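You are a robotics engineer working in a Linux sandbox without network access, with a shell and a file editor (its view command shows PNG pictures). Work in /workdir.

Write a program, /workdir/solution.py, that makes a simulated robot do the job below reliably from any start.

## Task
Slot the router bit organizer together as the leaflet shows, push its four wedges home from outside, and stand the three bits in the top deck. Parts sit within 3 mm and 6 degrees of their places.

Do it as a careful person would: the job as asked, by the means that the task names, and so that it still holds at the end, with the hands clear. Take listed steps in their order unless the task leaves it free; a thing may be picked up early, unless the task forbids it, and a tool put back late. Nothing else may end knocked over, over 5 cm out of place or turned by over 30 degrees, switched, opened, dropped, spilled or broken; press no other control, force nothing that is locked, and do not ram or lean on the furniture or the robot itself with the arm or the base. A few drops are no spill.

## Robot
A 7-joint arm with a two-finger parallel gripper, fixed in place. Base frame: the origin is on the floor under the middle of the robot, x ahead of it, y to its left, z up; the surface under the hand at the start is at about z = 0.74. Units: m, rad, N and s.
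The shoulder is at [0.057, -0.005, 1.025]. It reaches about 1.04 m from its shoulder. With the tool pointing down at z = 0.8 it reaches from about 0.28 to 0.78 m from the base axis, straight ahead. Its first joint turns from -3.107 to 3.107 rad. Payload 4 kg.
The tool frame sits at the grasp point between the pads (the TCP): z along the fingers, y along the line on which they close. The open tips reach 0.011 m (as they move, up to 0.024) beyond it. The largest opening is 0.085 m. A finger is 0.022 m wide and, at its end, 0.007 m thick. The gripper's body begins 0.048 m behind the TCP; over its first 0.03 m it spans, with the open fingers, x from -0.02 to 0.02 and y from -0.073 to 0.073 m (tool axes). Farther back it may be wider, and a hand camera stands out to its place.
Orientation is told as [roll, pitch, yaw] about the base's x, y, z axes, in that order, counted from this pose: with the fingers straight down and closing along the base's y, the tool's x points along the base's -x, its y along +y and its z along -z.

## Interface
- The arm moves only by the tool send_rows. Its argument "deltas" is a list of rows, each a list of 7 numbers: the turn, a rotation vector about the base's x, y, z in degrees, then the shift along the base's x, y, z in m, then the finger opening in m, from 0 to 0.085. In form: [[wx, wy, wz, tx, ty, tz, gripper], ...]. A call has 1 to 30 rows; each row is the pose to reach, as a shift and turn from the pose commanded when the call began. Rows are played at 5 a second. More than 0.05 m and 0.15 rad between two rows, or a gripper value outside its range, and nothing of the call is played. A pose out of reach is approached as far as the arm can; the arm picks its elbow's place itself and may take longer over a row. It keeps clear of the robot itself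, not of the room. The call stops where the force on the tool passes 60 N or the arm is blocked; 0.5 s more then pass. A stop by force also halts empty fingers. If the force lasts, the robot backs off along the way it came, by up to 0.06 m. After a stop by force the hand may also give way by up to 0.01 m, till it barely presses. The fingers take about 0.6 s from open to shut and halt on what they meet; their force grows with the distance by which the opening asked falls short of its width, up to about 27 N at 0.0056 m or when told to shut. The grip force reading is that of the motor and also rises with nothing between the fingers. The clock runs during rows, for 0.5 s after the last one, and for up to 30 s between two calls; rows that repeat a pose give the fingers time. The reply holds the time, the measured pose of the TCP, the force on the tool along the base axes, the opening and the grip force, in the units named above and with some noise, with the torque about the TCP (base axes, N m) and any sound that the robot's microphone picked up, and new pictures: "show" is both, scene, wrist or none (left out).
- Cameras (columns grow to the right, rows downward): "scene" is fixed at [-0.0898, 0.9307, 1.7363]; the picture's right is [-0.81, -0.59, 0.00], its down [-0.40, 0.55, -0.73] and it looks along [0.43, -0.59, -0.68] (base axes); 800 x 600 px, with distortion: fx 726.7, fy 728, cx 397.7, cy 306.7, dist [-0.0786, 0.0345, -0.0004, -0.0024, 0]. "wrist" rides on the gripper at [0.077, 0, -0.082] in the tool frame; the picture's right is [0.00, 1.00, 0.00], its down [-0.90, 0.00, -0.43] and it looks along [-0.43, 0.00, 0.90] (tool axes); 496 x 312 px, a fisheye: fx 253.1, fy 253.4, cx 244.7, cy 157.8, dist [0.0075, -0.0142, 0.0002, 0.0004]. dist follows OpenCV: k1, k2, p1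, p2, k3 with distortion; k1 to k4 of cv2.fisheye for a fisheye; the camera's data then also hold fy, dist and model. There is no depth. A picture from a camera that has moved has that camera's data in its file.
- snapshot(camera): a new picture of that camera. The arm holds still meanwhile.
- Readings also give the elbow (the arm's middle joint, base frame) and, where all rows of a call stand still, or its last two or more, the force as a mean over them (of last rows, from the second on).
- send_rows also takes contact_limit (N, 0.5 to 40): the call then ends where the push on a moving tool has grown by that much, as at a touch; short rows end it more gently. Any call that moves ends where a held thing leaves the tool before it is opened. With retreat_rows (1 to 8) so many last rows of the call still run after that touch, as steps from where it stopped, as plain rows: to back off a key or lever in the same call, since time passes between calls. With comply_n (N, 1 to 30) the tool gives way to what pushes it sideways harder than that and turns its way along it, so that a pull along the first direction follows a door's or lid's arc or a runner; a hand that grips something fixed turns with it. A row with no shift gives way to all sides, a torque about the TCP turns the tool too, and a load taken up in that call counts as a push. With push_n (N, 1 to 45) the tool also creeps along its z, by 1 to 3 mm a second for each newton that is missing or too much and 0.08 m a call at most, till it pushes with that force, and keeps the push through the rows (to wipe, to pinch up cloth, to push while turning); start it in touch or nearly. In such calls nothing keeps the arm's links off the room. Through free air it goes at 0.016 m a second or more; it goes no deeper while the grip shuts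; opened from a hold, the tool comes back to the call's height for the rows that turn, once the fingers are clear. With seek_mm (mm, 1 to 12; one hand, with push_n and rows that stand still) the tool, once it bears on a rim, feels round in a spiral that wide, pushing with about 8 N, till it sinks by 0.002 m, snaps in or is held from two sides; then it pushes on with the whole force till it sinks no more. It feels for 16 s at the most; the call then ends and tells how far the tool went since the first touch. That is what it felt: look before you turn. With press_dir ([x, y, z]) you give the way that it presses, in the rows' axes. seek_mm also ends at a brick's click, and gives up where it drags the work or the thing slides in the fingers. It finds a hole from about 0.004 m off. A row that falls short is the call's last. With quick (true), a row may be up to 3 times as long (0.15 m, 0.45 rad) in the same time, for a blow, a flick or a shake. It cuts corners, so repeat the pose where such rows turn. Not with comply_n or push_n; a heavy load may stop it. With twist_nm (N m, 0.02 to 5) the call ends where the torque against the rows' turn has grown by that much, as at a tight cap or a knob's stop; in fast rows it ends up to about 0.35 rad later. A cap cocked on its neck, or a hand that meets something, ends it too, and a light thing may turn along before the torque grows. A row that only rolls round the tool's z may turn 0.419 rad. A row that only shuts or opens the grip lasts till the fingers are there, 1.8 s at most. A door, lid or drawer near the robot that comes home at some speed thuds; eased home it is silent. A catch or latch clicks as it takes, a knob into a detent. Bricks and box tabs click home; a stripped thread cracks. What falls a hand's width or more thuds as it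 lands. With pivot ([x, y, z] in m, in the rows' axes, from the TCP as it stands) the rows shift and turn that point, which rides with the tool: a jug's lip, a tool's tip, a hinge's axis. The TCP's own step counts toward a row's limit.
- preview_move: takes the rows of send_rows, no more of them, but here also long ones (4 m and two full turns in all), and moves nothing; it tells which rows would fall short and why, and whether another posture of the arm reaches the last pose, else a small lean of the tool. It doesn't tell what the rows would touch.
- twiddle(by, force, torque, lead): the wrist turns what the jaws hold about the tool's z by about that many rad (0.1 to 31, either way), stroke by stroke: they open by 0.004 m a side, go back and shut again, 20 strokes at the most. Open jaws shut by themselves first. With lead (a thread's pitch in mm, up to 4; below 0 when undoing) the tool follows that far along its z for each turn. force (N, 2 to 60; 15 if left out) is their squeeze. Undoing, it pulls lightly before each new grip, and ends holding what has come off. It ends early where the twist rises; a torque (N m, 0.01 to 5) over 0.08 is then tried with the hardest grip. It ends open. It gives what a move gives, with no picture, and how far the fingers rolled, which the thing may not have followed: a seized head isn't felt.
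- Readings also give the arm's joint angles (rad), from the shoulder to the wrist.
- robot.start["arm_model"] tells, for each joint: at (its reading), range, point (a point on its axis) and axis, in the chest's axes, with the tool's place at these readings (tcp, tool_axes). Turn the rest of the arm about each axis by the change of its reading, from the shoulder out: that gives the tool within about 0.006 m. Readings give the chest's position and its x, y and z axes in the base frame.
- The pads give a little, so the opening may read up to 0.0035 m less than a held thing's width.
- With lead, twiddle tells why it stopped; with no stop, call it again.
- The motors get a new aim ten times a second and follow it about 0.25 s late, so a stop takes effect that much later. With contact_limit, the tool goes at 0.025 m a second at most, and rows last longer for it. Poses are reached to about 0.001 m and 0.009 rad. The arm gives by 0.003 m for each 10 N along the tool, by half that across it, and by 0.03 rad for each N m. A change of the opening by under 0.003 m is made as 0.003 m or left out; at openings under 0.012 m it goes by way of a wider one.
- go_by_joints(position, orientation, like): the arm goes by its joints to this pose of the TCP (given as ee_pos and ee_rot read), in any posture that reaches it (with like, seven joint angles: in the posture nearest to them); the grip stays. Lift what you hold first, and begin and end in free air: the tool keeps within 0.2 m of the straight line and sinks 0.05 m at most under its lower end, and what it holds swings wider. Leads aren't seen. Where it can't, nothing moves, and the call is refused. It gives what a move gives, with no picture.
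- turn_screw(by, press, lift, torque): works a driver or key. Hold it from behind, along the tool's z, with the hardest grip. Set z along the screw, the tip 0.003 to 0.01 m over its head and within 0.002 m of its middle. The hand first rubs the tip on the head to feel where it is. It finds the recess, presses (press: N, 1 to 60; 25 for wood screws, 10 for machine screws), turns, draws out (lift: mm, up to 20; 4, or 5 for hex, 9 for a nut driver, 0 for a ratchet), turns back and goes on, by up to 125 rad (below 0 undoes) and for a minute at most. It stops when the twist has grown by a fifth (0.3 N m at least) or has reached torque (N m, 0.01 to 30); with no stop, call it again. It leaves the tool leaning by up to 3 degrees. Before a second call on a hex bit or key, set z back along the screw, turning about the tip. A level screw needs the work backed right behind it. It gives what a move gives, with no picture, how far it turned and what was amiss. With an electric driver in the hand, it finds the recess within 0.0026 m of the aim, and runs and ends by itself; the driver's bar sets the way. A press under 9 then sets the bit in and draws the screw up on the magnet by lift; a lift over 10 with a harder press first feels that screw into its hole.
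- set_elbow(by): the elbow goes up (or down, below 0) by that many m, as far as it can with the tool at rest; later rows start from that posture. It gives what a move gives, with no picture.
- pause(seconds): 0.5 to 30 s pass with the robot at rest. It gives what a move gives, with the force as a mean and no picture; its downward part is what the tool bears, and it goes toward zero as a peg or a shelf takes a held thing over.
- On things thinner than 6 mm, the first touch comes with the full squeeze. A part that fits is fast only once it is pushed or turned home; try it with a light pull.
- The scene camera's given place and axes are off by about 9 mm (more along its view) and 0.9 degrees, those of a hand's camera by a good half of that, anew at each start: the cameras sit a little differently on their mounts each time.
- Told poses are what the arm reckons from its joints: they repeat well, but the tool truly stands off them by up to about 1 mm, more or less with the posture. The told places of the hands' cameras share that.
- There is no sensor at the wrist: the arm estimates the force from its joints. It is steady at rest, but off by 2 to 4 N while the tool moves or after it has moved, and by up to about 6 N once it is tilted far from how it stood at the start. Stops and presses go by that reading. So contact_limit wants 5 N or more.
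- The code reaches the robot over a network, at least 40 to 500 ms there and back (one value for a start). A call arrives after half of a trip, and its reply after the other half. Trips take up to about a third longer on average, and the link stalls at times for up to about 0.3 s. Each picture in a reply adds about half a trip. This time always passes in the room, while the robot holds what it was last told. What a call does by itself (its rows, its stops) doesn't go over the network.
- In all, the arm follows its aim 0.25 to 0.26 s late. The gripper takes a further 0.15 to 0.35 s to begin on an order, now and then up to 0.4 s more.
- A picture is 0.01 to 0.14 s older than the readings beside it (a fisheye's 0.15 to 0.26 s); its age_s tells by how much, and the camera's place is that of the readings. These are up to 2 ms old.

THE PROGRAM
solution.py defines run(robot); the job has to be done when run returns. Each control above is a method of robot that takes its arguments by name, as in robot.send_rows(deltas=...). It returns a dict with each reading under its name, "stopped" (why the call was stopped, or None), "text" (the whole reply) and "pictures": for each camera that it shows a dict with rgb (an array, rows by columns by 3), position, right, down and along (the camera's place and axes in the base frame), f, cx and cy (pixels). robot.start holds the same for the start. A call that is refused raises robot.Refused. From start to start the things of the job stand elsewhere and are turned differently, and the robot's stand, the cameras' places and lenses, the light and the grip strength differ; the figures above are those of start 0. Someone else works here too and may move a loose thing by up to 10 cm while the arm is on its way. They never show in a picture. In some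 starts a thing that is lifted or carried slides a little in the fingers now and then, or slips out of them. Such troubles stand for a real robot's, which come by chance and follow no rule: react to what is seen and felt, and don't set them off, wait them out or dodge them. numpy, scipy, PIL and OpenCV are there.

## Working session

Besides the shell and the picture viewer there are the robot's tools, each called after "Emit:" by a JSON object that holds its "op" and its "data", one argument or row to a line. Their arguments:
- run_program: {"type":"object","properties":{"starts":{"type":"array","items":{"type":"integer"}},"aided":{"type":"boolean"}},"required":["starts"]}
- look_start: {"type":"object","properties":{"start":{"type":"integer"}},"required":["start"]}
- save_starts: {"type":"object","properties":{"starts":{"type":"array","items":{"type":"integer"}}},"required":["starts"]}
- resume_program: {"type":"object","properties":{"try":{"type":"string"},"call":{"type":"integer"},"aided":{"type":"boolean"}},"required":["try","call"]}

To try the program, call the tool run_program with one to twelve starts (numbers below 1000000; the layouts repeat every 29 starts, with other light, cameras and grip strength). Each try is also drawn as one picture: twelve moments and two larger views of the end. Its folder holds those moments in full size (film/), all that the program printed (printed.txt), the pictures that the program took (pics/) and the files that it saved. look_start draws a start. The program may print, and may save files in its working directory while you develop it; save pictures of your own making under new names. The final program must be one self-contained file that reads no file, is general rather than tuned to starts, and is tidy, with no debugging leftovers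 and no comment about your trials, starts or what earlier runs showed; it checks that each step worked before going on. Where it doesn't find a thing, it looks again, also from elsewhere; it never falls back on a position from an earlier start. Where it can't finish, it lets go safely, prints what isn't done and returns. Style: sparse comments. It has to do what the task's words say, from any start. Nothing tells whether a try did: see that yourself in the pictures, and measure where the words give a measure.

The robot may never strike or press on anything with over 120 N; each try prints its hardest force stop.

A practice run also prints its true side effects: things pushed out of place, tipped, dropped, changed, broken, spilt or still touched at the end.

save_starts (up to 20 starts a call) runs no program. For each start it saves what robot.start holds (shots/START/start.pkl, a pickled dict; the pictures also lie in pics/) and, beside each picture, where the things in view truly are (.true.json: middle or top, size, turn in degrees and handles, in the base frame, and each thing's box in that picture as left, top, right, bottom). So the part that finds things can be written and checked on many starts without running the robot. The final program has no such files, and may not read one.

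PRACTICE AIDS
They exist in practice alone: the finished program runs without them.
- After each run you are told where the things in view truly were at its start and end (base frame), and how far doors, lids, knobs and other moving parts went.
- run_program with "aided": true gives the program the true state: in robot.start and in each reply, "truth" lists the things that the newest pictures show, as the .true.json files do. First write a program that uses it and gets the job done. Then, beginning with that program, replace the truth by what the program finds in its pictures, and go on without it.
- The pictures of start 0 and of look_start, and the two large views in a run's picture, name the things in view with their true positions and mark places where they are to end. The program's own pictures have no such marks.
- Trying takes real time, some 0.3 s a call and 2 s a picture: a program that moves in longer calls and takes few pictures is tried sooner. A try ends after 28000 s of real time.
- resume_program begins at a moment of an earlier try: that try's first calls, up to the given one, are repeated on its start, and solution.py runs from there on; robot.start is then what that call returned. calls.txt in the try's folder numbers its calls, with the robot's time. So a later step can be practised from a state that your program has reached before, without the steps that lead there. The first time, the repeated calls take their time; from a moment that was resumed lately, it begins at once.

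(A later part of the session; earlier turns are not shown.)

```bash
cd /workdir; cat src/g_arm.py src/h_plan.py
```

```text
# ---------------------------------------------------------------- arm

DOWN = np.diag([-1.0, 1.0, -1.0])
SHOULDER = np.array([0.06, 0.0, 1.025])
UPPER_ARM, FOREARM, WRIST = 0.4208, 0.3143, 0.3095
JOINT_LIMITS = np.array([3.05, 2.19, 3.05, 2.53, 3.05, 2.04, 3.05])
OPEN = 0.085
LENS = np.array([0.077, 0.0, -0.082])


def hand_pose(position, yaw, lean=0.0):
    """Fingers down; the camera looks along yaw, and lean tips the fingers that way too."""
    return pose(position, rotation(EZ * yaw) @ rotation(-EY * lean) @ DOWN)


def euler(T):
    R = T[:3, :3] @ DOWN
    return [np.arctan2(R[2, 1], R[2, 2]), -np.arcsin(np.clip(R[2, 0], -1, 1)), np.arctan2(R[1, 0], R[0, 0])]


def posture(T):
    """Elbow-up joint angles for a hand pose and their least room to a limit; below 0 it's out of reach."""
    w = T[:3, 3] - WRIST * T[:3, 2] - SHOULDER
    span = np.linalg.norm(w)
    bend = np.arccos(np.clip((span ** 2 - UPPER_ARM ** 2 - FOREARM ** 2) / (2 * UPPER_ARM * FOREARM), -1, 1))
    q1 = np.arctan2(w[1], w[0])
    q2 = np.arccos(w[2] / span) - np.arctan2(FOREARM * np.sin(bend), UPPER_ARM + FOREARM * np.cos(bend))
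    M = (rotation(EZ * q1) @ rotation(EY * (q2 + bend))).T @ T[:3, :3] * [-1, -1, 1]
    q = np.array([q1, q2, 0, bend, -np.arctan2(M[1, 2], M[0, 2]), np.arccos(np.clip(M[2, 2], -1, 1)),
                  -np.arctan2(M[2, 1], -M[2, 0])])
    stretch = (UPPER_ARM + FOREARM - span) * 10
    return q, min((JOINT_LIMITS - np.abs(q)).min(), stretch, q[5] - 0.15, 1.9 - abs(q[4]))


def tip_reach(opening):
    return -0.033 + np.sqrt(0.0575 ** 2 - (opening / 2 - 0.0057) ** 2)


def gripper(opening):
    """The hand and wrist as boxes in the tool frame, each as its low and high corner."""
    half, tip = opening / 2 / MM, tip_reach(opening) / MM
    finger = [(11, half, half + 8, tip - 14, tip), (11, half, half + 15, tip - 37, tip - 14),
              (14, half + 1, half + 25, tip - 45, tip - 37), (20, half + 1, half + 32, -62, tip - 45)]
    wide = max(half + 32, 64)
    boxes = [((-x, y0, z0), (x, y1, z1)) for x, a, b, z0, z1 in finger for y0, y1 in ((a, b), (-b, -a))]
    boxes += [((-22, -wide, -80), (22, wide, -48)), ((-44, -64, -130), (44, 64, -80)),
              ((40, -27, -130), (102, 27, -68)), ((-48, -48, -330), (48, 48, -130)), ((0, -47, -200), (90, 47, -130))]
    return np.array(boxes) * MM


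def hand_body(T, opening, holding):
    """What the hand hides from its camera."""
    boxes = gripper(opening)[:9] / MM + [[-1.5], [1.5]]
    if holding:
        boxes[:8:2, 0, 1] += 2.5
        boxes[1:8:2, 1, 1] -= 2.5
    return Body('hand', [block(*box.T) for box in boxes], T)


def between(A, B, step=0.04, swing=0.12):
    """Poses along the straight way from A to B, without A."""
    move, spin = B[:3, 3] - A[:3, 3], rotvec(B[:3, :3] @ A[:3, :3].T)
    n = int(max(1, np.ceil(np.linalg.norm(move) / step), np.ceil(np.linalg.norm(spin) / swing)))
    return [pose(A[:3, 3] + move * t, rotation(spin * t) @ A[:3, :3]) for t in np.arange(1, n + 1) / n]


def polar(T, roll):
    """A hand pose as azimuth, radius, height, tilt (2) and spin, with the spin nearest to that wrist roll."""
    x, y = T[:2, 3] - SHOULDER[:2]
    azimuth = np.arctan2(y, x)
    R = rotation(-EZ * azimuth) @ T[:3, :3] @ DOWN
    tilt = unit(np.cross(EZ, R[:, 2])) * np.arccos(np.clip(R[2, 2], -1, 1))
    spin = roll + wrap(heading(rotation(-tilt) @ R) + np.pi - roll)
    return np.array([azimuth, np.hypot(x, y), T[2, 3], tilt[0], tilt[1], spin])


def unpolar(c):
    R = rotation(EZ * c[0]) @ rotation([c[3], c[4], 0]) @ rotation(EZ * (c[5] - np.pi)) @ DOWN
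    return pose((SHOULDER[0] + c[1] * np.cos(c[0]), c[1] * np.sin(c[0]), c[2]), R)


def sweep(a, b, pace=1.0):
    """Row poses from one polar pose to another, with short steps at both ends."""
    marks = [unpolar(a + (b - a) * t) for t in np.linspace(0, 1, 9)]
    length, angle = np.max([apart(A, B) for A, B in zip(marks, marks[1:])], 0) * 8
    n = int(np.ceil(max(length / 0.042, angle / 0.13) / pace - 0.01))
    return [unpolar(a + (b - a) * min((k + 0.4) / (n - 0.2), 1)) for k in range(n + 1)] if n else []


class Arm:
    """`aim` is the pose last commanded, which rows count from; `pose` is the measured one."""

    def __init__(self, robot):
        self.robot = robot
        self.grip = OPEN
        self.note(robot.start)
        self.aim = self.pose

    def note(self, reply):
        roll, pitch, yaw = reply['ee_rot']
        self.pose = pose(reply['ee_pos'], rotation(EZ * yaw) @ rotation(EY * pitch) @ rotation(EX * roll) @ DOWN)
        self.joints = np.array(reply['joint angles'])
        self.force = np.array(reply['force'])
        self.opening = reply['opening']
        self.stopped = reply['stopped']

    def follow(self, poses, grips=None, **options):
        """Play poses as rows; False if the arm was stopped or fell short."""
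        grips = np.full(len(poses), self.grip) if grips is None else grips
        for first in range(0, len(poses), 30):
            rows = [[*(rotvec(T[:3, :3] @ self.aim[:3, :3].T) / DEG), *(T[:3, 3] - self.aim[:3, 3]), grip]
                    for T, grip in zip(poses[first:first + 30], grips[first:])]
            self.note(self.robot.send_rows(deltas=np.round(rows, 6).tolist(), **options))
            self.aim, self.grip = poses[first + len(rows) - 1], rows[-1][6]
            distance, angle = apart(self.aim, self.pose)
            if self.stopped or distance > 6 * MM or angle > 2.5 * DEG:
                self.aim = self.pose
                return False
            if not options:
                self.aim = self.aim @ twist(0.3 * untwist(inverse(self.aim) @ self.pose))
        return True

    def glide(self, T, step=0.02, **options):
        return self.follow(between(self.aim, T, step, min(0.12, step * 6)) + [T], **options)

    def nudge(self, move, step=0.02, **options):
        return self.glide(pose(move) @ self.aim, step, **options)

    def jump(self, T):
        """Go by the joints into the elbow-up posture."""
        try:
            self.note(self.robot.go_by_joints(position=T[:3, 3].tolist(), orientation=[float(a) for a in euler(T)],
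                                              like=posture(T)[0].tolist()))
        except self.robot.Refused:
            return False
        self.aim = self.pose
        return not self.stopped

    def fingers(self, opening):
        self.follow([self.aim] * 2, [float(np.clip(opening, 0, OPEN))] * 2)


# ---------------------------------------------------------------- planning grasps and ways

def either_way(centres, axis, width, cost, depth=8):
    return [(centre, axis * sign, width, depth, cost) for centre in centres for sign in (1, -1)]


# Pad centre, closing axis, width, how far the tips may pass the centre (mm), and a cost.
GRIPS = {
    'cheek': either_way([(0, 8, 58)], EX, 12, 0, 12) + either_way([(0, -22, 26), (0, 40, 56)], EX, 12, 2, 12)
    + either_way([(0, 31, 82)], EY, 26, 2),
    'rail': [((-28, 0, 22), EY, 12, 12, 0), ((28, 0, 22), -EY, 12, 12, 0)]
    + either_way([(x, 0, 22) for x in (-48, 0, 48)], EY, 12, 1.2, 12)
    + either_way([(x, 0, 20) for x in (-90, 90)], EY, 12, 5, 12)
    + either_way([(x, 0, 8) for x in (-90.75, 90.75)], EX, 18.5, 5) + either_way([(0, 0, 17.5)], EZ, 35, 3),
    'deck': either_way([(0, 0, 6)], EY, 46, 0) + either_way([(x, 0, 6) for x in (-21, 21)], EY, 46, 0.6)
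    + either_way([(x, 0, 6) for x in (-50, 50)], EY, 46, 3) + either_way([(21, 0, 6)], EZ, 12, 3)
    + either_way([(x, 0, 6) for x in (-92.75, 92.75)], EX, 22.5, 6),
    'wedge': either_way([(17.5, 0, 10)], EY, 12, 0) + either_way([(x, 0, 10) for x in (13, 21)], EY, 12, 0.8)
    + either_way([(0, 0, 3.5)], EX, 44, 2) + either_way([(13, 0, 10)], EZ, 20, 2),
    **{bit: [((0, 0, 34), rotation(EZ * a * DEG) @ EX, width, 8, 0) for a in range(0, 360, 15)]
       for bit, width in zip(BITS, (25, 19, 16))},
}
# Across a wedge's head and the inner face of its post.
PINCH = either_way([(7.15, 0, 15)], EX, 29.7, 0, 4)
CORNERS = np.array(list(itertools.product((0, 1), repeat=3)))
BACK = 0.05


def backed(T, distance):
    return T @ shift(z=-distance)


def box_gap(points, boxes, far):
    gap = far
    for low, high in boxes:
        near = points[(points[:, 2] > low[2] - gap) & (points[:, 2] < high[2] + gap)]
        if len(near):
            gap = min(gap, np.sqrt((np.maximum(np.maximum(low - near, near - high), 0) ** 2).sum(1).min()))
    return gap


class Room:
    """The bench and the bodies on it, as obstacles."""

    def __init__(self, bodies):
        self.clouds = [body.cloud for body in bodies]
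        self.bounds = np.array([(cloud.min(0), cloud.max(0)) for cloud in self.clouds]).reshape(-1, 2, 3)

    def gap(self, T, boxes, far):
        """Clearance, up to far, of boxes in the frame T."""
        corners = apply(T, boxes[:, CORNERS, [0, 1, 2]])
        low, high = corners.min(1)[:, None] - far, corners.max(1)[:, None] + far
        near = ((low < self.bounds[:, 1]) & (high > self.bounds[:, 0])).all(-1)
        gap = min(far, corners[..., 2].min() - TABLE)
        for k in np.nonzero(near.any(0))[0]:
            if gap > 0:
                gap = box_gap(apply(inverse(T), self.clouds[k]), boxes[near[:, k]], gap)
        return gap

    def hand_gap(self, poses, opening, gap=3 * MM):
        boxes = gripper(opening)
        for T in poses:
            gap = self.gap(T, boxes, gap) if gap > 0 else gap
        return gap


class Goal:
    """Where a part is to end, and the straight way by which it gets there."""

    def __init__(self, T, way=-EZ, travel=0.0, seat=None, slot=None):
        self.pose, self.way, self.travel, self.seat, self.slot = T, way, travel, seat, slot

    def before(self, distance):
        return pose(-self.way * (self.travel + distance)) @ self.pose


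class Grasp:
    """`seat` is the hand's pose in the part's frame."""

    def __init__(self, seat, width, opening, release, goal, cost):
        self.seat, self.width, self.opening, self.release = seat, width, opening, release
        self.goal, self.cost = goal, cost


def lean_cost(z):
    return (np.arccos(np.clip(-z[2], -1, 1)) / (25 * DEG)) ** 2


def candidates(body, goals, grips):
    """Grasps that come from above both where the body is and at a goal, cheapest first."""
    found = []
    R = body.pose[:3, :3]
    own = apply(inverse(body.pose), body.cloud)
    grounds = [(own @ g.pose[2, :3]).min() if g.seat is None else g.seat for g in goals]
    for centre, y, width, depth, cost in grips:
        if abs(R[2] @ y) > 0.7:
            continue
        centre, width = np.array(centre) * MM, width * MM
        down = unit(-R[2] + y * (R[2] @ y))
        square = min((s * e for e in np.eye(3) for s in (1, -1) if abs(e @ y) < 1e-6), key=lambda e: -e @ down)
        for lean in np.arange(-60, 61, 7.5):
            z = rotation(y * lean * DEG) @ square
            x = np.cross(y, z)

            def room(up, ground):
                return (centre @ up - ground - 2.5 * MM - 11 * MM * abs(x @ up)) / max(-z @ up, 0.1)

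            here = min(depth * MM, room(R[2], (own @ R[2]).min()))
            for goal, ground in zip(goals, grounds):
                up = goal.pose[2, :3]
                if max(z @ up, z @ R[2]) < -0.45 and abs(y @ up) < 0.3:
                    for less in (0, 3 * MM):
                        reach = min(here, room(up, ground)) - less
                        seat = pose(centre + z * (reach - tip_reach(width)), np.c_[x, y, z])
                        # A wedge is best guided with the camera over the organizer.
                        blind = 0.5 * (x @ goal.pose[:3, :3].T @ goal.way < 0 and goal.way[2] > -0.5)
                        price = cost + blind + lean_cost(R @ z) + lean_cost([0, 0, z @ up]) + 60 * (depth * MM - reach) + 200 * less
                        if reach > -7 * MM:
                            found.append((price, seat, width, goal))
    return sorted(found, key=lambda entry: entry[0])


def reach_cost(poses):
    margin = min(posture(T)[1] for T in poses)
    return np.inf if margin < 0.05 else 12 * max(0, 0.45 - margin) ** 2


def opening_cost(room, poses, width, plays):
    """The best opening for fingers that come or go along the poses, with its cost."""
    best = np.inf, 0
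    for play in plays:
        opening = min(width + 2 * play, OPEN)
        gap = room.hand_gap(poses, opening)
        if gap > 0.8 * MM:
            best = min(best, (max(2.4 * MM / gap - 1, 0) + 0.1 * (plays[0] - play) / MM, opening))
        if gap > 2.0 * MM:
            break
    return best


def plan_grasp(body, goals, bodies, grips=None, limit=14.0):
    """The cheapest grasp that can take the body and bring it to one of the goals, or None."""
    here, there = Room(bodies), Room([other for other in bodies if other is not body])
    best, known = None, {}

    def judge(room, T, width, plays, passed):
        key = room is here, (T + 0.123).round(4).tobytes()
        if key not in known:
            poses = [backed(T, d) for d in (0, 0.012, 0.027, BACK)] + passed
            cost = reach_cost([T, *poses[3:], shift(z=0.025) @ poses[-1]])
            extra, opening = opening_cost(room, poses, width, np.array(plays) * MM) if cost < limit else (0, 0)
            known[key] = cost + extra, opening, posture(T)[0][6]
        return known[key]

    for price, seat, width, goal in candidates(body, goals, grips or GRIPS[body.kind]):
        if price >= limit:
            break
        start = body.pose @ seat
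        taking, opening, roll = judge(here, start, width, (9, 6, 4, 2.2), [start])
        if price + taking < limit:
            passed = [goal.before(d) @ seat for d in (0, 0.015)]
            leaving, release, end_roll = judge(there, goal.pose @ seat, width, (6, 4, 2.2), passed)
            price += taking + leaving + 0.04 * abs(roll - end_roll)
            if price < limit:
                best, limit = Grasp(seat, width, opening, release, goal, price), price
    return best


def slot_goals(slot, frame):
    return [Goal(frame @ slot.place @ S, frame[:3, :3] @ slot.way, slot.travel, slot.seat if S[2, 2] > 0 else None, slot)
            for S in SYMMETRIES.get(slot.kind, [np.eye(4)])]


def reachable(c):
    """The polar pose, drawn in as far as the arm's reach asks."""
    c = c.copy()
    while c[1] > 0.45 and posture(unpolar(c))[1] < 0.12:
        c[1] -= 0.01
    return c


def routes(a, b):
    yield [a, b]
    for height in (0.86, 0.92, 0.98, 1.06):
        for radius in (None, 0.52):
            ends = [reachable(np.r_[c[:2], max(c[2], height), c[3:]]) for c in (a, b)]
            middle = [np.r_[c[0], min(c[1], radius), c[2], 0, 0, c[5]] for c in ends] if radius else []
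            yield [a, ends[0], *middle, ends[1], b]


def plan_route(room, start, roll, end, opening, held=None):
    """Row poses from start to end that keep the hand, and a held (seat, box), clear of the room."""
    boxes, wanted = gripper(opening), 0.03

    def gap(T):
        hand = room.gap(T, boxes, wanted)
        return min(hand, room.gap(T @ held[0], held[1], wanted)) if held else hand

    spares = [(T[:3, 3], gap(T) - MM) for T in (start, end)]
    best = -np.inf, None
    for stops in routes(polar(start, roll), polar(end, posture(end)[0][6])):
        poses = [T for a, b in zip(stops, stops[1:]) for T in sweep(a, b, 0.35)]
        joints, margins = zip(*map(posture, [start] + poses + [end]))
        score = 0.0
        if min(margins) < min(0.02, margins[0], margins[-1]) or np.abs(np.diff(joints[1:], axis=0)).max(initial=0) > 1:
            score = -0.02
        for T in poses[::-1]:
            if score > best[0]:
                need = min(wanted, *(spare + 0.3 * np.linalg.norm(T[:3, 3] - p) for p, spare in spares))
                free = gap(T)
                score = min(score, free - need - (0.03 if free < min(MM, need) else 0))
        if score > best[0]:
            best = score, stops
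        if score > -MM:
            break
    return [T for a, b in zip(best[1], best[1][1:]) for T in sweep(a, b)]
```

```bash
cd /workdir; cat src/j_job.py
```

```text
# ---------------------------------------------------------------- the job

class Failed(Exception):
    """The job can't go on."""


class Slipped(Exception):
    """The part is no longer between the fingers."""


SURE = 0.42
IN_HAND = np.r_[0.8 * MM, 0.4 * MM, 1.5 * MM, 0.25 * DEG, 0.4 * DEG, 0.25 * DEG]
IN_PLANE = np.array([1, 0, 1, 0, 1, 0])
AT_REST = np.r_[0.8 * MM, 0.8 * MM, 0.5 * MM, 0.25 * DEG, 0.25 * DEG, 0.3 * DEG]
PUSHED = AT_REST * [4, 4, 1, 1, 1, 5]
PLAY = np.r_[0.4 * MM, 0.4 * MM, 0.2 * MM, 0.1 * DEG, 0.15 * DEG, 0.3 * DEG]


def moved(A, B, body):
    """How far the body's farthest corner lies between two of its poses."""
    corners = np.array([body.low, body.high])[CORNERS, [0, 1, 2]]
    if body.kind in BITS:
        corners = corners * EZ
    return np.linalg.norm(apply(A, corners) - apply(B, corners), axis=1).max()


def on_mat(T):
    return flat(*T[:2, 3], TABLE + 13.7 * MM, heading(T))


def level_spin(body):
    """Turn a bit about its own axis so that its x is level."""
    if body.kind in BITS:
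        up = body.pose[2, :3]
        angle = np.arctan2(-up[0], up[1]) if abs(up[2]) < 0.9 else -heading(body.pose) * np.sign(up[2])
        body.pose = body.pose @ turn(EZ, angle)


class Job:
    def __init__(self, robot):
        self.robot, self.arm = robot, Arm(robot)
        self.mount = np.zeros(6)
        self.colour = np.array([130.0, 155.0, 130.0])
        self.steps = leaflet_steps()
        self.slots = [slot for step in self.steps for slot in step]
        self.floor = self.held = self.seat = self.bias = None
        self.loose, self.scenery = [], []
        self.plan = Plan((-0.5, -1.0), (1.05, 1.0), 0.004)
        self.area = self.bare = None

    @property
    def built(self):
        return [self.floor] + [slot.body for slot in self.slots if slot.body] if self.floor else []

    @property
    def bodies(self):
        return self.built + self.loose + self.scenery

    def besides(self, *bodies):
        return [other for other in self.bodies if other not in bodies]

    def note(self, *a, **k):
        pass

    # ------------------------------------------------------------ looking

    def look(self):
        view = View(self.robot.snapshot(camera='wrist')['pictures']['wrist'], self.mount)
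        view.hand = self.arm.pose
        view.covers = [hand_body(view.hand, self.arm.opening, self.held is not None)]
        colour = bench_colour(view)
        self.colour = self.colour if colour is None else colour
        view.tints = tints(view, self.colour)
        return view

    def travel(self, T, opening=None):
        """Go to a pose in free air, round whatever is known to be in the way."""
        arm = self.arm
        opening = arm.grip if opening is None else opening
        for attempt in range(4):
            held = (self.seat, np.array([[self.held.low, self.held.high]])) if self.held else None
            room = Room(self.bodies)
            poses = plan_route(room, arm.aim, arm.joints[6], T, max(opening, arm.opening), held) + [T] * 2
            grips = np.where(np.arange(len(poses)) < min(3, len(poses) - 2), arm.grip, opening)
            arrived = arm.follow(poses, grips)
            self.check_hold()
            if arrived and abs(arm.joints[2]) < 0.6:
                return True
            if arm.stopped:
                arm.nudge(0.04 * EZ)
            elif not arrived:
                high = polar(arm.aim, arm.joints[6])
                arm.glide(unpolar(reachable(np.r_[high[:2], max(high[2], 0.98), high[3:]])))
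                arm.jump(unpolar(reachable(np.r_[polar(T, 0)[:2], max(T[2, 3], 0.98), polar(T, 0)[3:]])))
            else:
                arm.jump(T)
                arrived = arm.glide(T)
                self.check_hold()
                return arrived
        return False

    def vantage(self, point, distance, spin, lean):
        """A hand pose from which the camera has the point before it, clear of the fingers."""
        azimuth = np.arctan2(point[1], point[0] - SHOULDER[0])
        T = hand_pose((0, 0, 0), azimuth + spin - np.pi, lean)
        sight = rotation(-EY * 19 * DEG) @ EZ
        T[:3, 3] = point - T[:3, :3] @ (distance * sight + LENS)
        return unpolar(reachable(polar(T, spin)))

    def views_of(self, point, distance, count=3):
        """Pictures of a point from different sides."""
        views, side = [], self.side
        for spin, lean in [(side, -15 * DEG), (0, 10 * DEG), (-side, -15 * DEG)][:count]:
            for more in (0, 0.04, 0.08, 0.14):
                T = self.vantage(point, distance + more, spin, lean)
                if posture(T)[1] > 0.05 and Room(self.bodies).hand_gap([T], OPEN, 0.03) > 0.025:
                    if self.travel(T, None if self.held else OPEN):
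                        views.append(self.look())
                    break
        return views

    @property
    def side(self):
        return QUARTER if self.arm.joints[6] > 0 else -QUARTER

    def scan(self, radius=0.48, height=1.04):
        """Pictures all along the bench."""
        scene = View(self.robot.start['pictures']['scene'], np.zeros(6))
        colour = bench_colour(scene)
        scene.tints = tints(scene, self.colour if colour is None else colour)
        seen = scene.on_level(np.argwhere(membership(scene, 'bench')[::6, ::6] > 0.5)[:, ::-1] * 6.0, TABLE) - SHOULDER
        seen = seen[np.hypot(seen[:, 0], seen[:, 1]) < 0.85]
        first, last = np.percentile(np.arctan2(seen[:, 1], seen[:, 0]), [1, 99]) if len(seen) > 100 else (-1.2, 1.4)
        azimuths = np.linspace(first + 0.12, last - 0.12, max(6, int((last - first) / 0.36)))
        now = polar(self.arm.pose, 0)[0]
        views, side = [], self.side
        for azimuth in azimuths if abs(now - first) < abs(now - last) else azimuths[::-1]:
            if self.travel(unpolar([azimuth, radius, height, side / 6, 0, side]), OPEN):
                views.append(self.look())
        return views

    def seek(self, body, views, count=1, around=None, grounds=(TABLE + MM,)):
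        """Up to count bodies like this one in the views, on the whole bench or around a point."""
        plan, allowed = self.plan, self.area
        if around is not None:
            plan = Plan(around[:2] - 0.28, around[:2] + 0.28, 0.004)
            allowed = np.linalg.norm(plan.xy - around[:2], axis=-1) < 0.17
        found = []
        for score, seen in search(body, views, self.besides(body), plan, allowed, 2 * count + 1, grounds):
            if score > SURE and len(found) < count and all(np.linalg.norm(seen.middle - o.middle) > 0.012 for o in found):
                level_spin(seen)
                found.append(seen)
        return found

    def survey(self):
        views = self.scan()
        green = self.plan.mosaic(views, [membership(view, 'bench') for view in views], TABLE) > 0.5
        area = ndimage.binary_erosion(bench_area(green), iterations=3)
        area &= np.linalg.norm(self.plan.xy - SHOULDER[:2], axis=-1) < 0.92
        self.plan, self.area, self.bare = self.plan.cropped(area, green)
        found = self.seek(part('floor'), views) or self.seek(part('floor'), self.scan(0.56, 1.1))
        if not found:
            raise Failed('the floor plate was not found')
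        self.floor = found[0]
        self.scenery = self.seek(part('leaflet'), views)
        views += self.calibrate()
        self.stock(views)

    def calibrate(self):
        """Find the hand camera's true mount from views of the floor plate from three sides."""
        for attempt in range(3):
            views = self.views_of(self.floor.middle, 0.26)
            self.mount[:] = 0
            self.floor.pose = on_mat(self.floor.pose)
            spreads = np.r_[10 * MM, 10 * MM, 0.5 * MM, 0.3 * DEG, 0.3 * DEG, 3 * DEG]
            fit = Fit([self.floor], [spreads], views, mount_spreads=np.r_[4 * MM, 4 * MM, 7 * MM, [0.6 * DEG] * 3],
                      reaches=(10, 8, 5, 3, 2, 1.5))
            if len(views) == 3 and (fit.matched > 0.55 * fit.sighted).all():
                return views
            self.mount[:] = 0
            self.floor = (self.seek(self.floor, views[-1:], around=self.floor.middle)
                          or self.seek(self.floor, self.scan()) or [self.floor])[0]
        raise Failed('the floor plate could not be measured')

    def stock(self, views):
        """Find the rack, the parts and the other things on the bench."""
        self.scenery = []
        racked = group([part('rack')] + [part('cheek', shift(x, 0, 0.014)) for x in (-0.03, 0.03)])
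        for rack in self.seek(racked, views):
            self.scenery.append(part('rack', rack.pose))
            self.loose += [part('cheek', rack.pose @ shift(x, 0, 0.014)) for x in (-0.03, 0.03)]
        for kind in ('deck', 'rail', 'block', 'leaflet', *BITS, 'wedge'):
            count = sum(slot.kind == kind for slot in self.slots)
            (self.loose if count else self.scenery).extend(self.seek(part(kind), views, max(count, 1)))
        if self.floor.pose[:2, 1] @ self.floor.pose[:2, 3] < 0:
            self.floor.pose = self.floor.pose @ turn(EZ, np.pi)

    def confirm(self, body, views, anchor):
        """Refine a loose body in close views; False if the last doesn't show it about where it was."""
        known = self.besides(body)
        seen = body.at(body.pose)
        fit = Fit([seen], [resting(seen, 0.7 * MM, DEG)], views, known, reaches=(6, 4, 2.5, 1.5), anchors=[anchor])
        colour = 0.8 if body.kind == 'cheek' else overlap(seen, views[-1:], [evidence(views[-1], body.kind, known)])
        self.note('conf', s=np.r_[fit.weakest[0], colour] / 1e3)
        there = fit.weakest[0, -1] * colour > 0.25
        if there:
            body.pose = seen.pose
        return there

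    def refind(self, body):
        """Look for a body round where it was, then all over the bench."""
        around = np.r_[body.middle[:2], TABLE]
        found = (self.seek(body, self.views_of(around, 0.3), around=around)
                 or self.seek(body, self.scan()))
        if found:
            body.pose = found[0].pose
        else:
            self.loose.remove(body)

    def track(self, views, focus=()):
        """Refit the organizer as a whole, then the parts in focus within their play."""
        others = self.loose + self.scenery + ([self.held] if self.held else [])
        trials = []
        for spreads, reaches, doubt in ((AT_REST, (2.5, 1.5), 0), (PUSHED, (8, 5, 3, 1.5), 0.08)):
            whole = group(self.built)
            fit = Fit([whole], [spreads], views, others, reaches=reaches, anchors=[on_mat(whole.pose)])
            trials.append((fit.weakest[0].max() - doubt, whole.pose))
        score, T = max(trials, key=lambda pair: pair[0])
        self.note('trk', s=np.array([t[0] for t in trials]) / 1e3)
        if score < 0.4:
            return False
        change = T @ inverse(self.floor.pose)
        for body in self.built:
            body.pose = change @ body.pose
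        if focus:
            Fit([slot.body for slot in focus], [PLAY] * len(focus), views, others + self.built, reaches=(2.5, 1.5),
                anchors=[self.frame(slot) @ slot.place for slot in focus])
        return True

    def frame(self, slot):
        """The floor plate's pose as the places that this slot bears on tell it."""
        if not slot.parents:
            return self.floor.pose
        points = np.array([np.r_[parent.place[0, 3] if len(slot.parents) > 1 else slot.place[0, 3], slot.place[1:3, 3]]
                           for parent in slot.parents])
        back = inverse(self.floor.pose)
        true = np.array([apply(back @ parent.body.pose @ inverse(parent.place), point)
                         for parent, point in zip(slot.parents, points)])
        yaw = np.arctan2(*(true[-1] - true[0])[1::-1]) if len(points) > 1 else 0
        return self.floor.pose @ flat(*true.mean(0), yaw) @ pose(-points.mean(0))

    # ------------------------------------------------------------ holding

    def check_hold(self):
        if self.held:
            self.held.pose = self.arm.pose @ self.seat
            if self.arm.opening < 0.005 or 'left the tool' in (self.arm.stopped or ''):
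                raise Slipped

    def seat_change(self, view, starts):
        """The best borne-out change of the part's seat between the fingers; the first start is favoured."""
        held = Body(self.held.kind, [Placed(solid, self.seat) for solid in self.held.solids])
        trials = []
        for start in starts:
            trial = held.at(view.hand @ start)
            fit = Fit([trial], [IN_HAND], [view], reaches=(4, 2.5, 1.5))
            trials.append((fit.weakest[0, 0] + 0.1 * (not trials), untwist(inverse(view.hand) @ trial.pose)))
        score, change = max(trials, key=lambda pair: pair[0])
        self.note('inhand', d=change * [1, 1, 1, 1e-3 / DEG, 1e-3 / DEG, 1e-3 / DEG], s=np.array([t[0] for t in trials]) / 1e3)
        return score, change

    def watch_hold(self, view):
        """Follow the part where it has slid or turned in the fingers since it was taken."""
        down = unit(-view.hand[2, :3] * [1, 0, 1])
        score, change = self.seat_change(view, [pose(down * slide * MM) for slide in (0, 3, 6, 9, 12)]
                                         + [turn(EY, angle * DEG) for angle in (-6, -3, 3, 6)])
        seat = twist(change * IN_PLANE - self.bias) @ self.seat
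        if score > 0.3 and moved(seat, self.seat, self.held) > 1.5 * MM:
            self.note('SLID')
            self.seat = seat
        self.check_hold()
        return score > 0.3

    def approach(self, body, grasp):
        """Look at a body from the side and from above; False if it has to be planned for anew."""
        planned, views, room = body.pose, [], Room(self.bodies)
        for offsets in ([(0.055, 0.11), (-0.055, 0.11), (0.04, 0.08), (-0.04, 0.08), (0.03, BACK), (-0.03, BACK)], [(0, BACK)]):
            stands = [(body.pose @ grasp.seat @ shift(y=y, z=-back), opening)
                      for y, back in offsets for opening in (OPEN, max(0.06, grasp.opening))]
            stands = [(T, w) for T, w in stands if posture(T)[1] > 0.1 and room.hand_gap([T], w, 0.01) > 0.007]
            if not self.travel(*(stands or [(backed(body.pose @ grasp.seat, BACK), grasp.opening)])[0]):
                return None
            views.append(self.look())
            if not self.confirm(body, views, planned):
                self.refind(body)
                return None
            if moved(planned, body.pose, body) > 0.008:
                return None
        return views

    def reach_in(self, T, opening):
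        arm = self.arm
        arm.fingers(opening)
        if arm.glide(backed(T, 0.03), contact_limit=10):
            arm.glide(T, 0.005, contact_limit=8)
        return apart(arm.pose, T)[0] < 3 * MM

    def back_out(self, opening):
        self.arm.fingers(opening)
        self.arm.glide(backed(self.arm.aim, BACK), 0.012)

    def take(self, body, grasp):
        """Grip a body and lift it; False if it has to be planned for anew."""
        arm, planned = self.arm, body.pose
        views = self.approach(body, grasp)
        if not views:
            return False
        there = self.reach_in(body.pose @ grasp.seat, grasp.opening) and self.confirm(body, views + [self.look()], planned)
        if there:
            offset = untwist(inverse(arm.pose) @ body.pose @ grasp.seat) * IN_PLANE
            arm.fingers(0)
        if not (there and -0.004 < arm.opening - grasp.width < 0.002):
            self.back_out(grasp.opening)
            return False
        self.loose.remove(body)
        self.held, self.seat = body, twist(offset) @ inverse(grasp.seat)
        change = self.seat_change(self.look(), [np.eye(4)])[1]
        self.seat, self.bias = twist(change * (1 - IN_PLANE)) @ self.seat, change * IN_PLANE
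        arm.nudge(0.025 * EZ, 0.008)
        self.check_hold()
        return True

    def let_go(self, opening):
        self.check_hold()
        body, self.held = self.held, None
        self.back_out(opening)
        return body

    def spots(self, body, count=3):
        """Bare places on the bench, within easy reach and near the body."""
        taken = ~(self.bare & self.area)
        cloud = np.vstack([other.cloud[::5, :2] for other in self.besides(body)])
        taken |= cKDTree(cloud).query(self.plan.xy, distance_upper_bound=0.01)[0] < 0.01
        space = ndimage.distance_transform_edt(~taken) * self.plan.cell - body.radius
        cost = (np.linalg.norm(self.plan.xy - body.middle[:2], axis=-1) + 12 * np.maximum(0.04 - space, 0)
                + 3 * np.maximum(np.abs(np.linalg.norm(self.plan.xy, axis=-1) - 0.55) - 0.05, 0))
        for _ in range(count):
            spot = self.plan.xy.reshape(-1, 2)[cost.argmin()]
            cost[np.linalg.norm(self.plan.xy - spot, axis=-1) < 0.08] = np.inf
            yield spot

    def set_down(self, goal, opening):
        self.travel(goal.before(0.03) @ inverse(self.seat))
        self.watch_hold(self.look())
        self.arm.glide(goal.before(0.012) @ inverse(self.seat), 0.005, contact_limit=8)
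        self.check_hold()
        self.arm.glide(goal.before(-0.002) @ inverse(self.seat), 0.002, contact_limit=7)
        body = self.let_go(opening)
        body.pose = shift(z=TABLE - body.cloud[:, 2].min()) @ body.pose
        level_spin(body)
        self.loose.append(body)

    # ------------------------------------------------------------ fitting a part

    def goal_now(self, goal):
        return min(slot_goals(goal.slot, self.frame(goal.slot)), key=lambda g: apart(g.pose, goal.pose)[1])

    def sight(self, goal):
        """Look at the held part and its slot; the goal as it stands now."""
        view = self.look()
        self.watch_hold(view)
        if not self.track([view], goal.slot.parents):
            raise Failed('the organizer was lost from sight')
        return self.goal_now(goal)

    def shortfall(self, goal):
        self.check_hold()
        return (goal.pose[:3, 3] - self.held.pose[:3, 3]) @ goal.way

    def swaying(self, axes, width, count):
        """Offsets that swing or circle across the floor plate's axes, and end in the middle."""
        phase = np.arange(1, count + 1)[:, None] * np.pi / 3 + [0, QUARTER][:len(axes)]
        size = width * np.minimum(np.linspace(0.5, 1.2, count), np.arange(count)[::-1] / 2)[:, None]
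        return size * np.sin(phase) @ axes @ self.floor.pose[:3, :3].T

    def push(self, goal, start):
        """Push on from the start pose till the part is stopped or a little past its goal.

        A long part would only turn in the fingers if one end caught, so it sways as it passes each rim.
        """
        short = (goal.pose - start @ self.seat)[:3, 3] @ goal.way
        poses = [start] * 2
        for depth, axes in goal.slot.rims if self.held.kind in ('rail', 'deck') else []:
            if short > depth + 3 * MM:
                steps = np.linspace(1.5, -4, 20)[:, None] * MM + depth
                zone = [pose(move) @ start for move in (short - steps) * goal.way + self.swaying(axes, 1.3 * MM, 20)]
                poses += between(poses[-1], zone[0], 0.003) + zone[1:]
        end = pose(goal.way * (short + (2 if self.held.kind == 'wedge' else 3) * MM)) @ start
        self.arm.follow(poses + between(poses[-1], end, 0.003) + [end], contact_limit=10)
        self.note('push', short=self.shortfall(goal), off=self.floor.pose[:3, :3].T @ (self.held.pose - goal.pose)[:3, 3],
                      rot=rotvec(inverse(goal.pose) @ self.held.pose) / DEG / 1e3)
        return self.shortfall(goal)

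    def wiggle(self, goal, width):
        """Bear lightly on the rim that has caught the part, and feel from side to side."""
        short = self.shortfall(goal)
        axes = next((axes for depth, axes in goal.slot.rims[::-1] if short < depth + 3 * MM), goal.slot.rims[0][1])
        moves = np.linspace(-0.5, 2.1, 29)[:, None] * MM * goal.way + self.swaying(axes, width, 29)
        self.arm.follow([pose(move) @ self.arm.aim for move in moves])
        self.check_hold()

    def insert(self, grasp):
        """Bring the held part to its slot and push it in."""
        arm, goal = self.arm, grasp.goal
        lift = shift(z=0.7 * MM * (self.held.kind == 'wedge'))
        self.travel(shift(z=0.02) @ goal.before(0.012) @ inverse(self.seat))
        for attempt in range(8):
            goal = self.sight(goal)
            hover = lift @ goal.before(0.004) @ inverse(self.seat)
            distance, angle = apart(arm.pose, hover)
            if distance > 3 * MM or angle > DEG:
                arm.glide(hover, 0.005, contact_limit=10)
                self.check_hold()
                continue
            short, width = self.push(goal, hover), 1.4 * MM
            while short > 3 * MM and width < 3 * MM:
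                self.wiggle(goal, width)
                before, short = short, self.push(goal, arm.aim)
                width += 0.7 * MM * (before - short < 4 * MM)
            if short < goal.travel - 6 * MM and short < 0.011:
                return True
            arm.nudge(-goal.way * (goal.travel + 0.004 - short), 0.008)
            self.check_hold()
        return False

    def pinch_home(self, slot):
        """Press a wedge in from outside, with the other finger behind its post; True if it is then home."""
        arm, body = self.arm, slot.body
        grasp = plan_grasp(body, [Goal(body.pose)], self.bodies, PINCH)
        if not (grasp and self.travel(backed(body.pose @ grasp.seat, BACK), grasp.opening)):
            return None
        self.track([self.look()], slot.parents)
        there = self.reach_in(self.frame(slot) @ slot.place @ grasp.seat, grasp.opening)
        if there:
            arm.fingers(0)
        self.note('pinch', opening=arm.opening)
        home = there and abs(arm.opening - grasp.width) < 1.5 * MM
        self.back_out(grasp.opening)
        return home

    def plan_detour(self, body, goals):
        """A grasp that sets the body down so that it can be taken to a goal from there, or at least stands better."""
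        rests = RESTS[body.kind][:3]
        stops = []
        for spot, rest, yaw in itertools.product(self.spots(body), rests, np.arange(8) * np.pi / 4):
            there = body.at(turn(EZ, yaw) @ rest)
            stops.append(Goal(pose(np.r_[spot - there.middle[:2], TABLE - there.cloud[:, 2].min()]) @ there.pose))
        first = None
        for attempt in range(12):
            grasp = plan_grasp(body, stops, self.bodies, limit=20)
            if not grasp:
                break
            there = body.at(grasp.goal.pose)
            if plan_grasp(there, goals, self.besides(body) + [there], limit=12):
                return grasp
            first = first or grasp
            stops = [stop for stop in stops if np.abs(stop.pose[2, :3] - there.pose[2, :3]).max() > 0.1
                     or attempt % 4 < 3 and apart(stop.pose, there.pose)[1] > 0.1]
        return first

    def choose(self, slots):
        """The body and grasp that serve one of the slots best."""
        goals = {body: [goal for slot in slots if slot.kind == body.kind for goal in slot_goals(slot, self.floor.pose)]
                 for body in self.loose if body.kind in [slot.kind for slot in slots]}
        for planner in (lambda body: plan_grasp(body, goals[body], self.bodies),
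                        lambda body: self.plan_detour(body, goals[body])):
            plans = [(body, grasp) for body in goals for grasp in [planner(body)] if grasp]
            if plans:
                return min(plans, key=lambda plan: plan[1].cost)
        raise Failed(f'no grasp for the {slots[0].name}')

    def fill(self, slots):
        """Work towards filling one of the slots."""
        body, grasp = self.choose(slots)
        slot = grasp.goal.slot
        try:
            if not self.take(body, grasp):
                return
            if not slot:
                return self.set_down(grasp.goal, grasp.release)
            if not self.insert(grasp):
                raise Failed(f'the {slot.name} would not go in')
            self.let_go(grasp.release)
        except Slipped:
            self.note('SLIPPED')
            self.held = None
            self.loose.append(body)
            self.arm.nudge(0.06 * EZ)
            return self.refind(body)
        body.pose = self.frame(slot) @ slot.place
        slot.body = body
        self.track([self.look()], [slot])
        if slot.kind == 'wedge':
            self.note('home', self.pinch_home(slot))

    def work(self):
        self.survey()
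        for step in self.steps:
            for attempt in range(12):
                slots = [slot for slot in step if not slot.body]
                if slots:
                    self.fill(slots)


def run(robot):
    job = Job(robot)
    try:
        job.work()
    except Failed as reason:
        print(reason)
```

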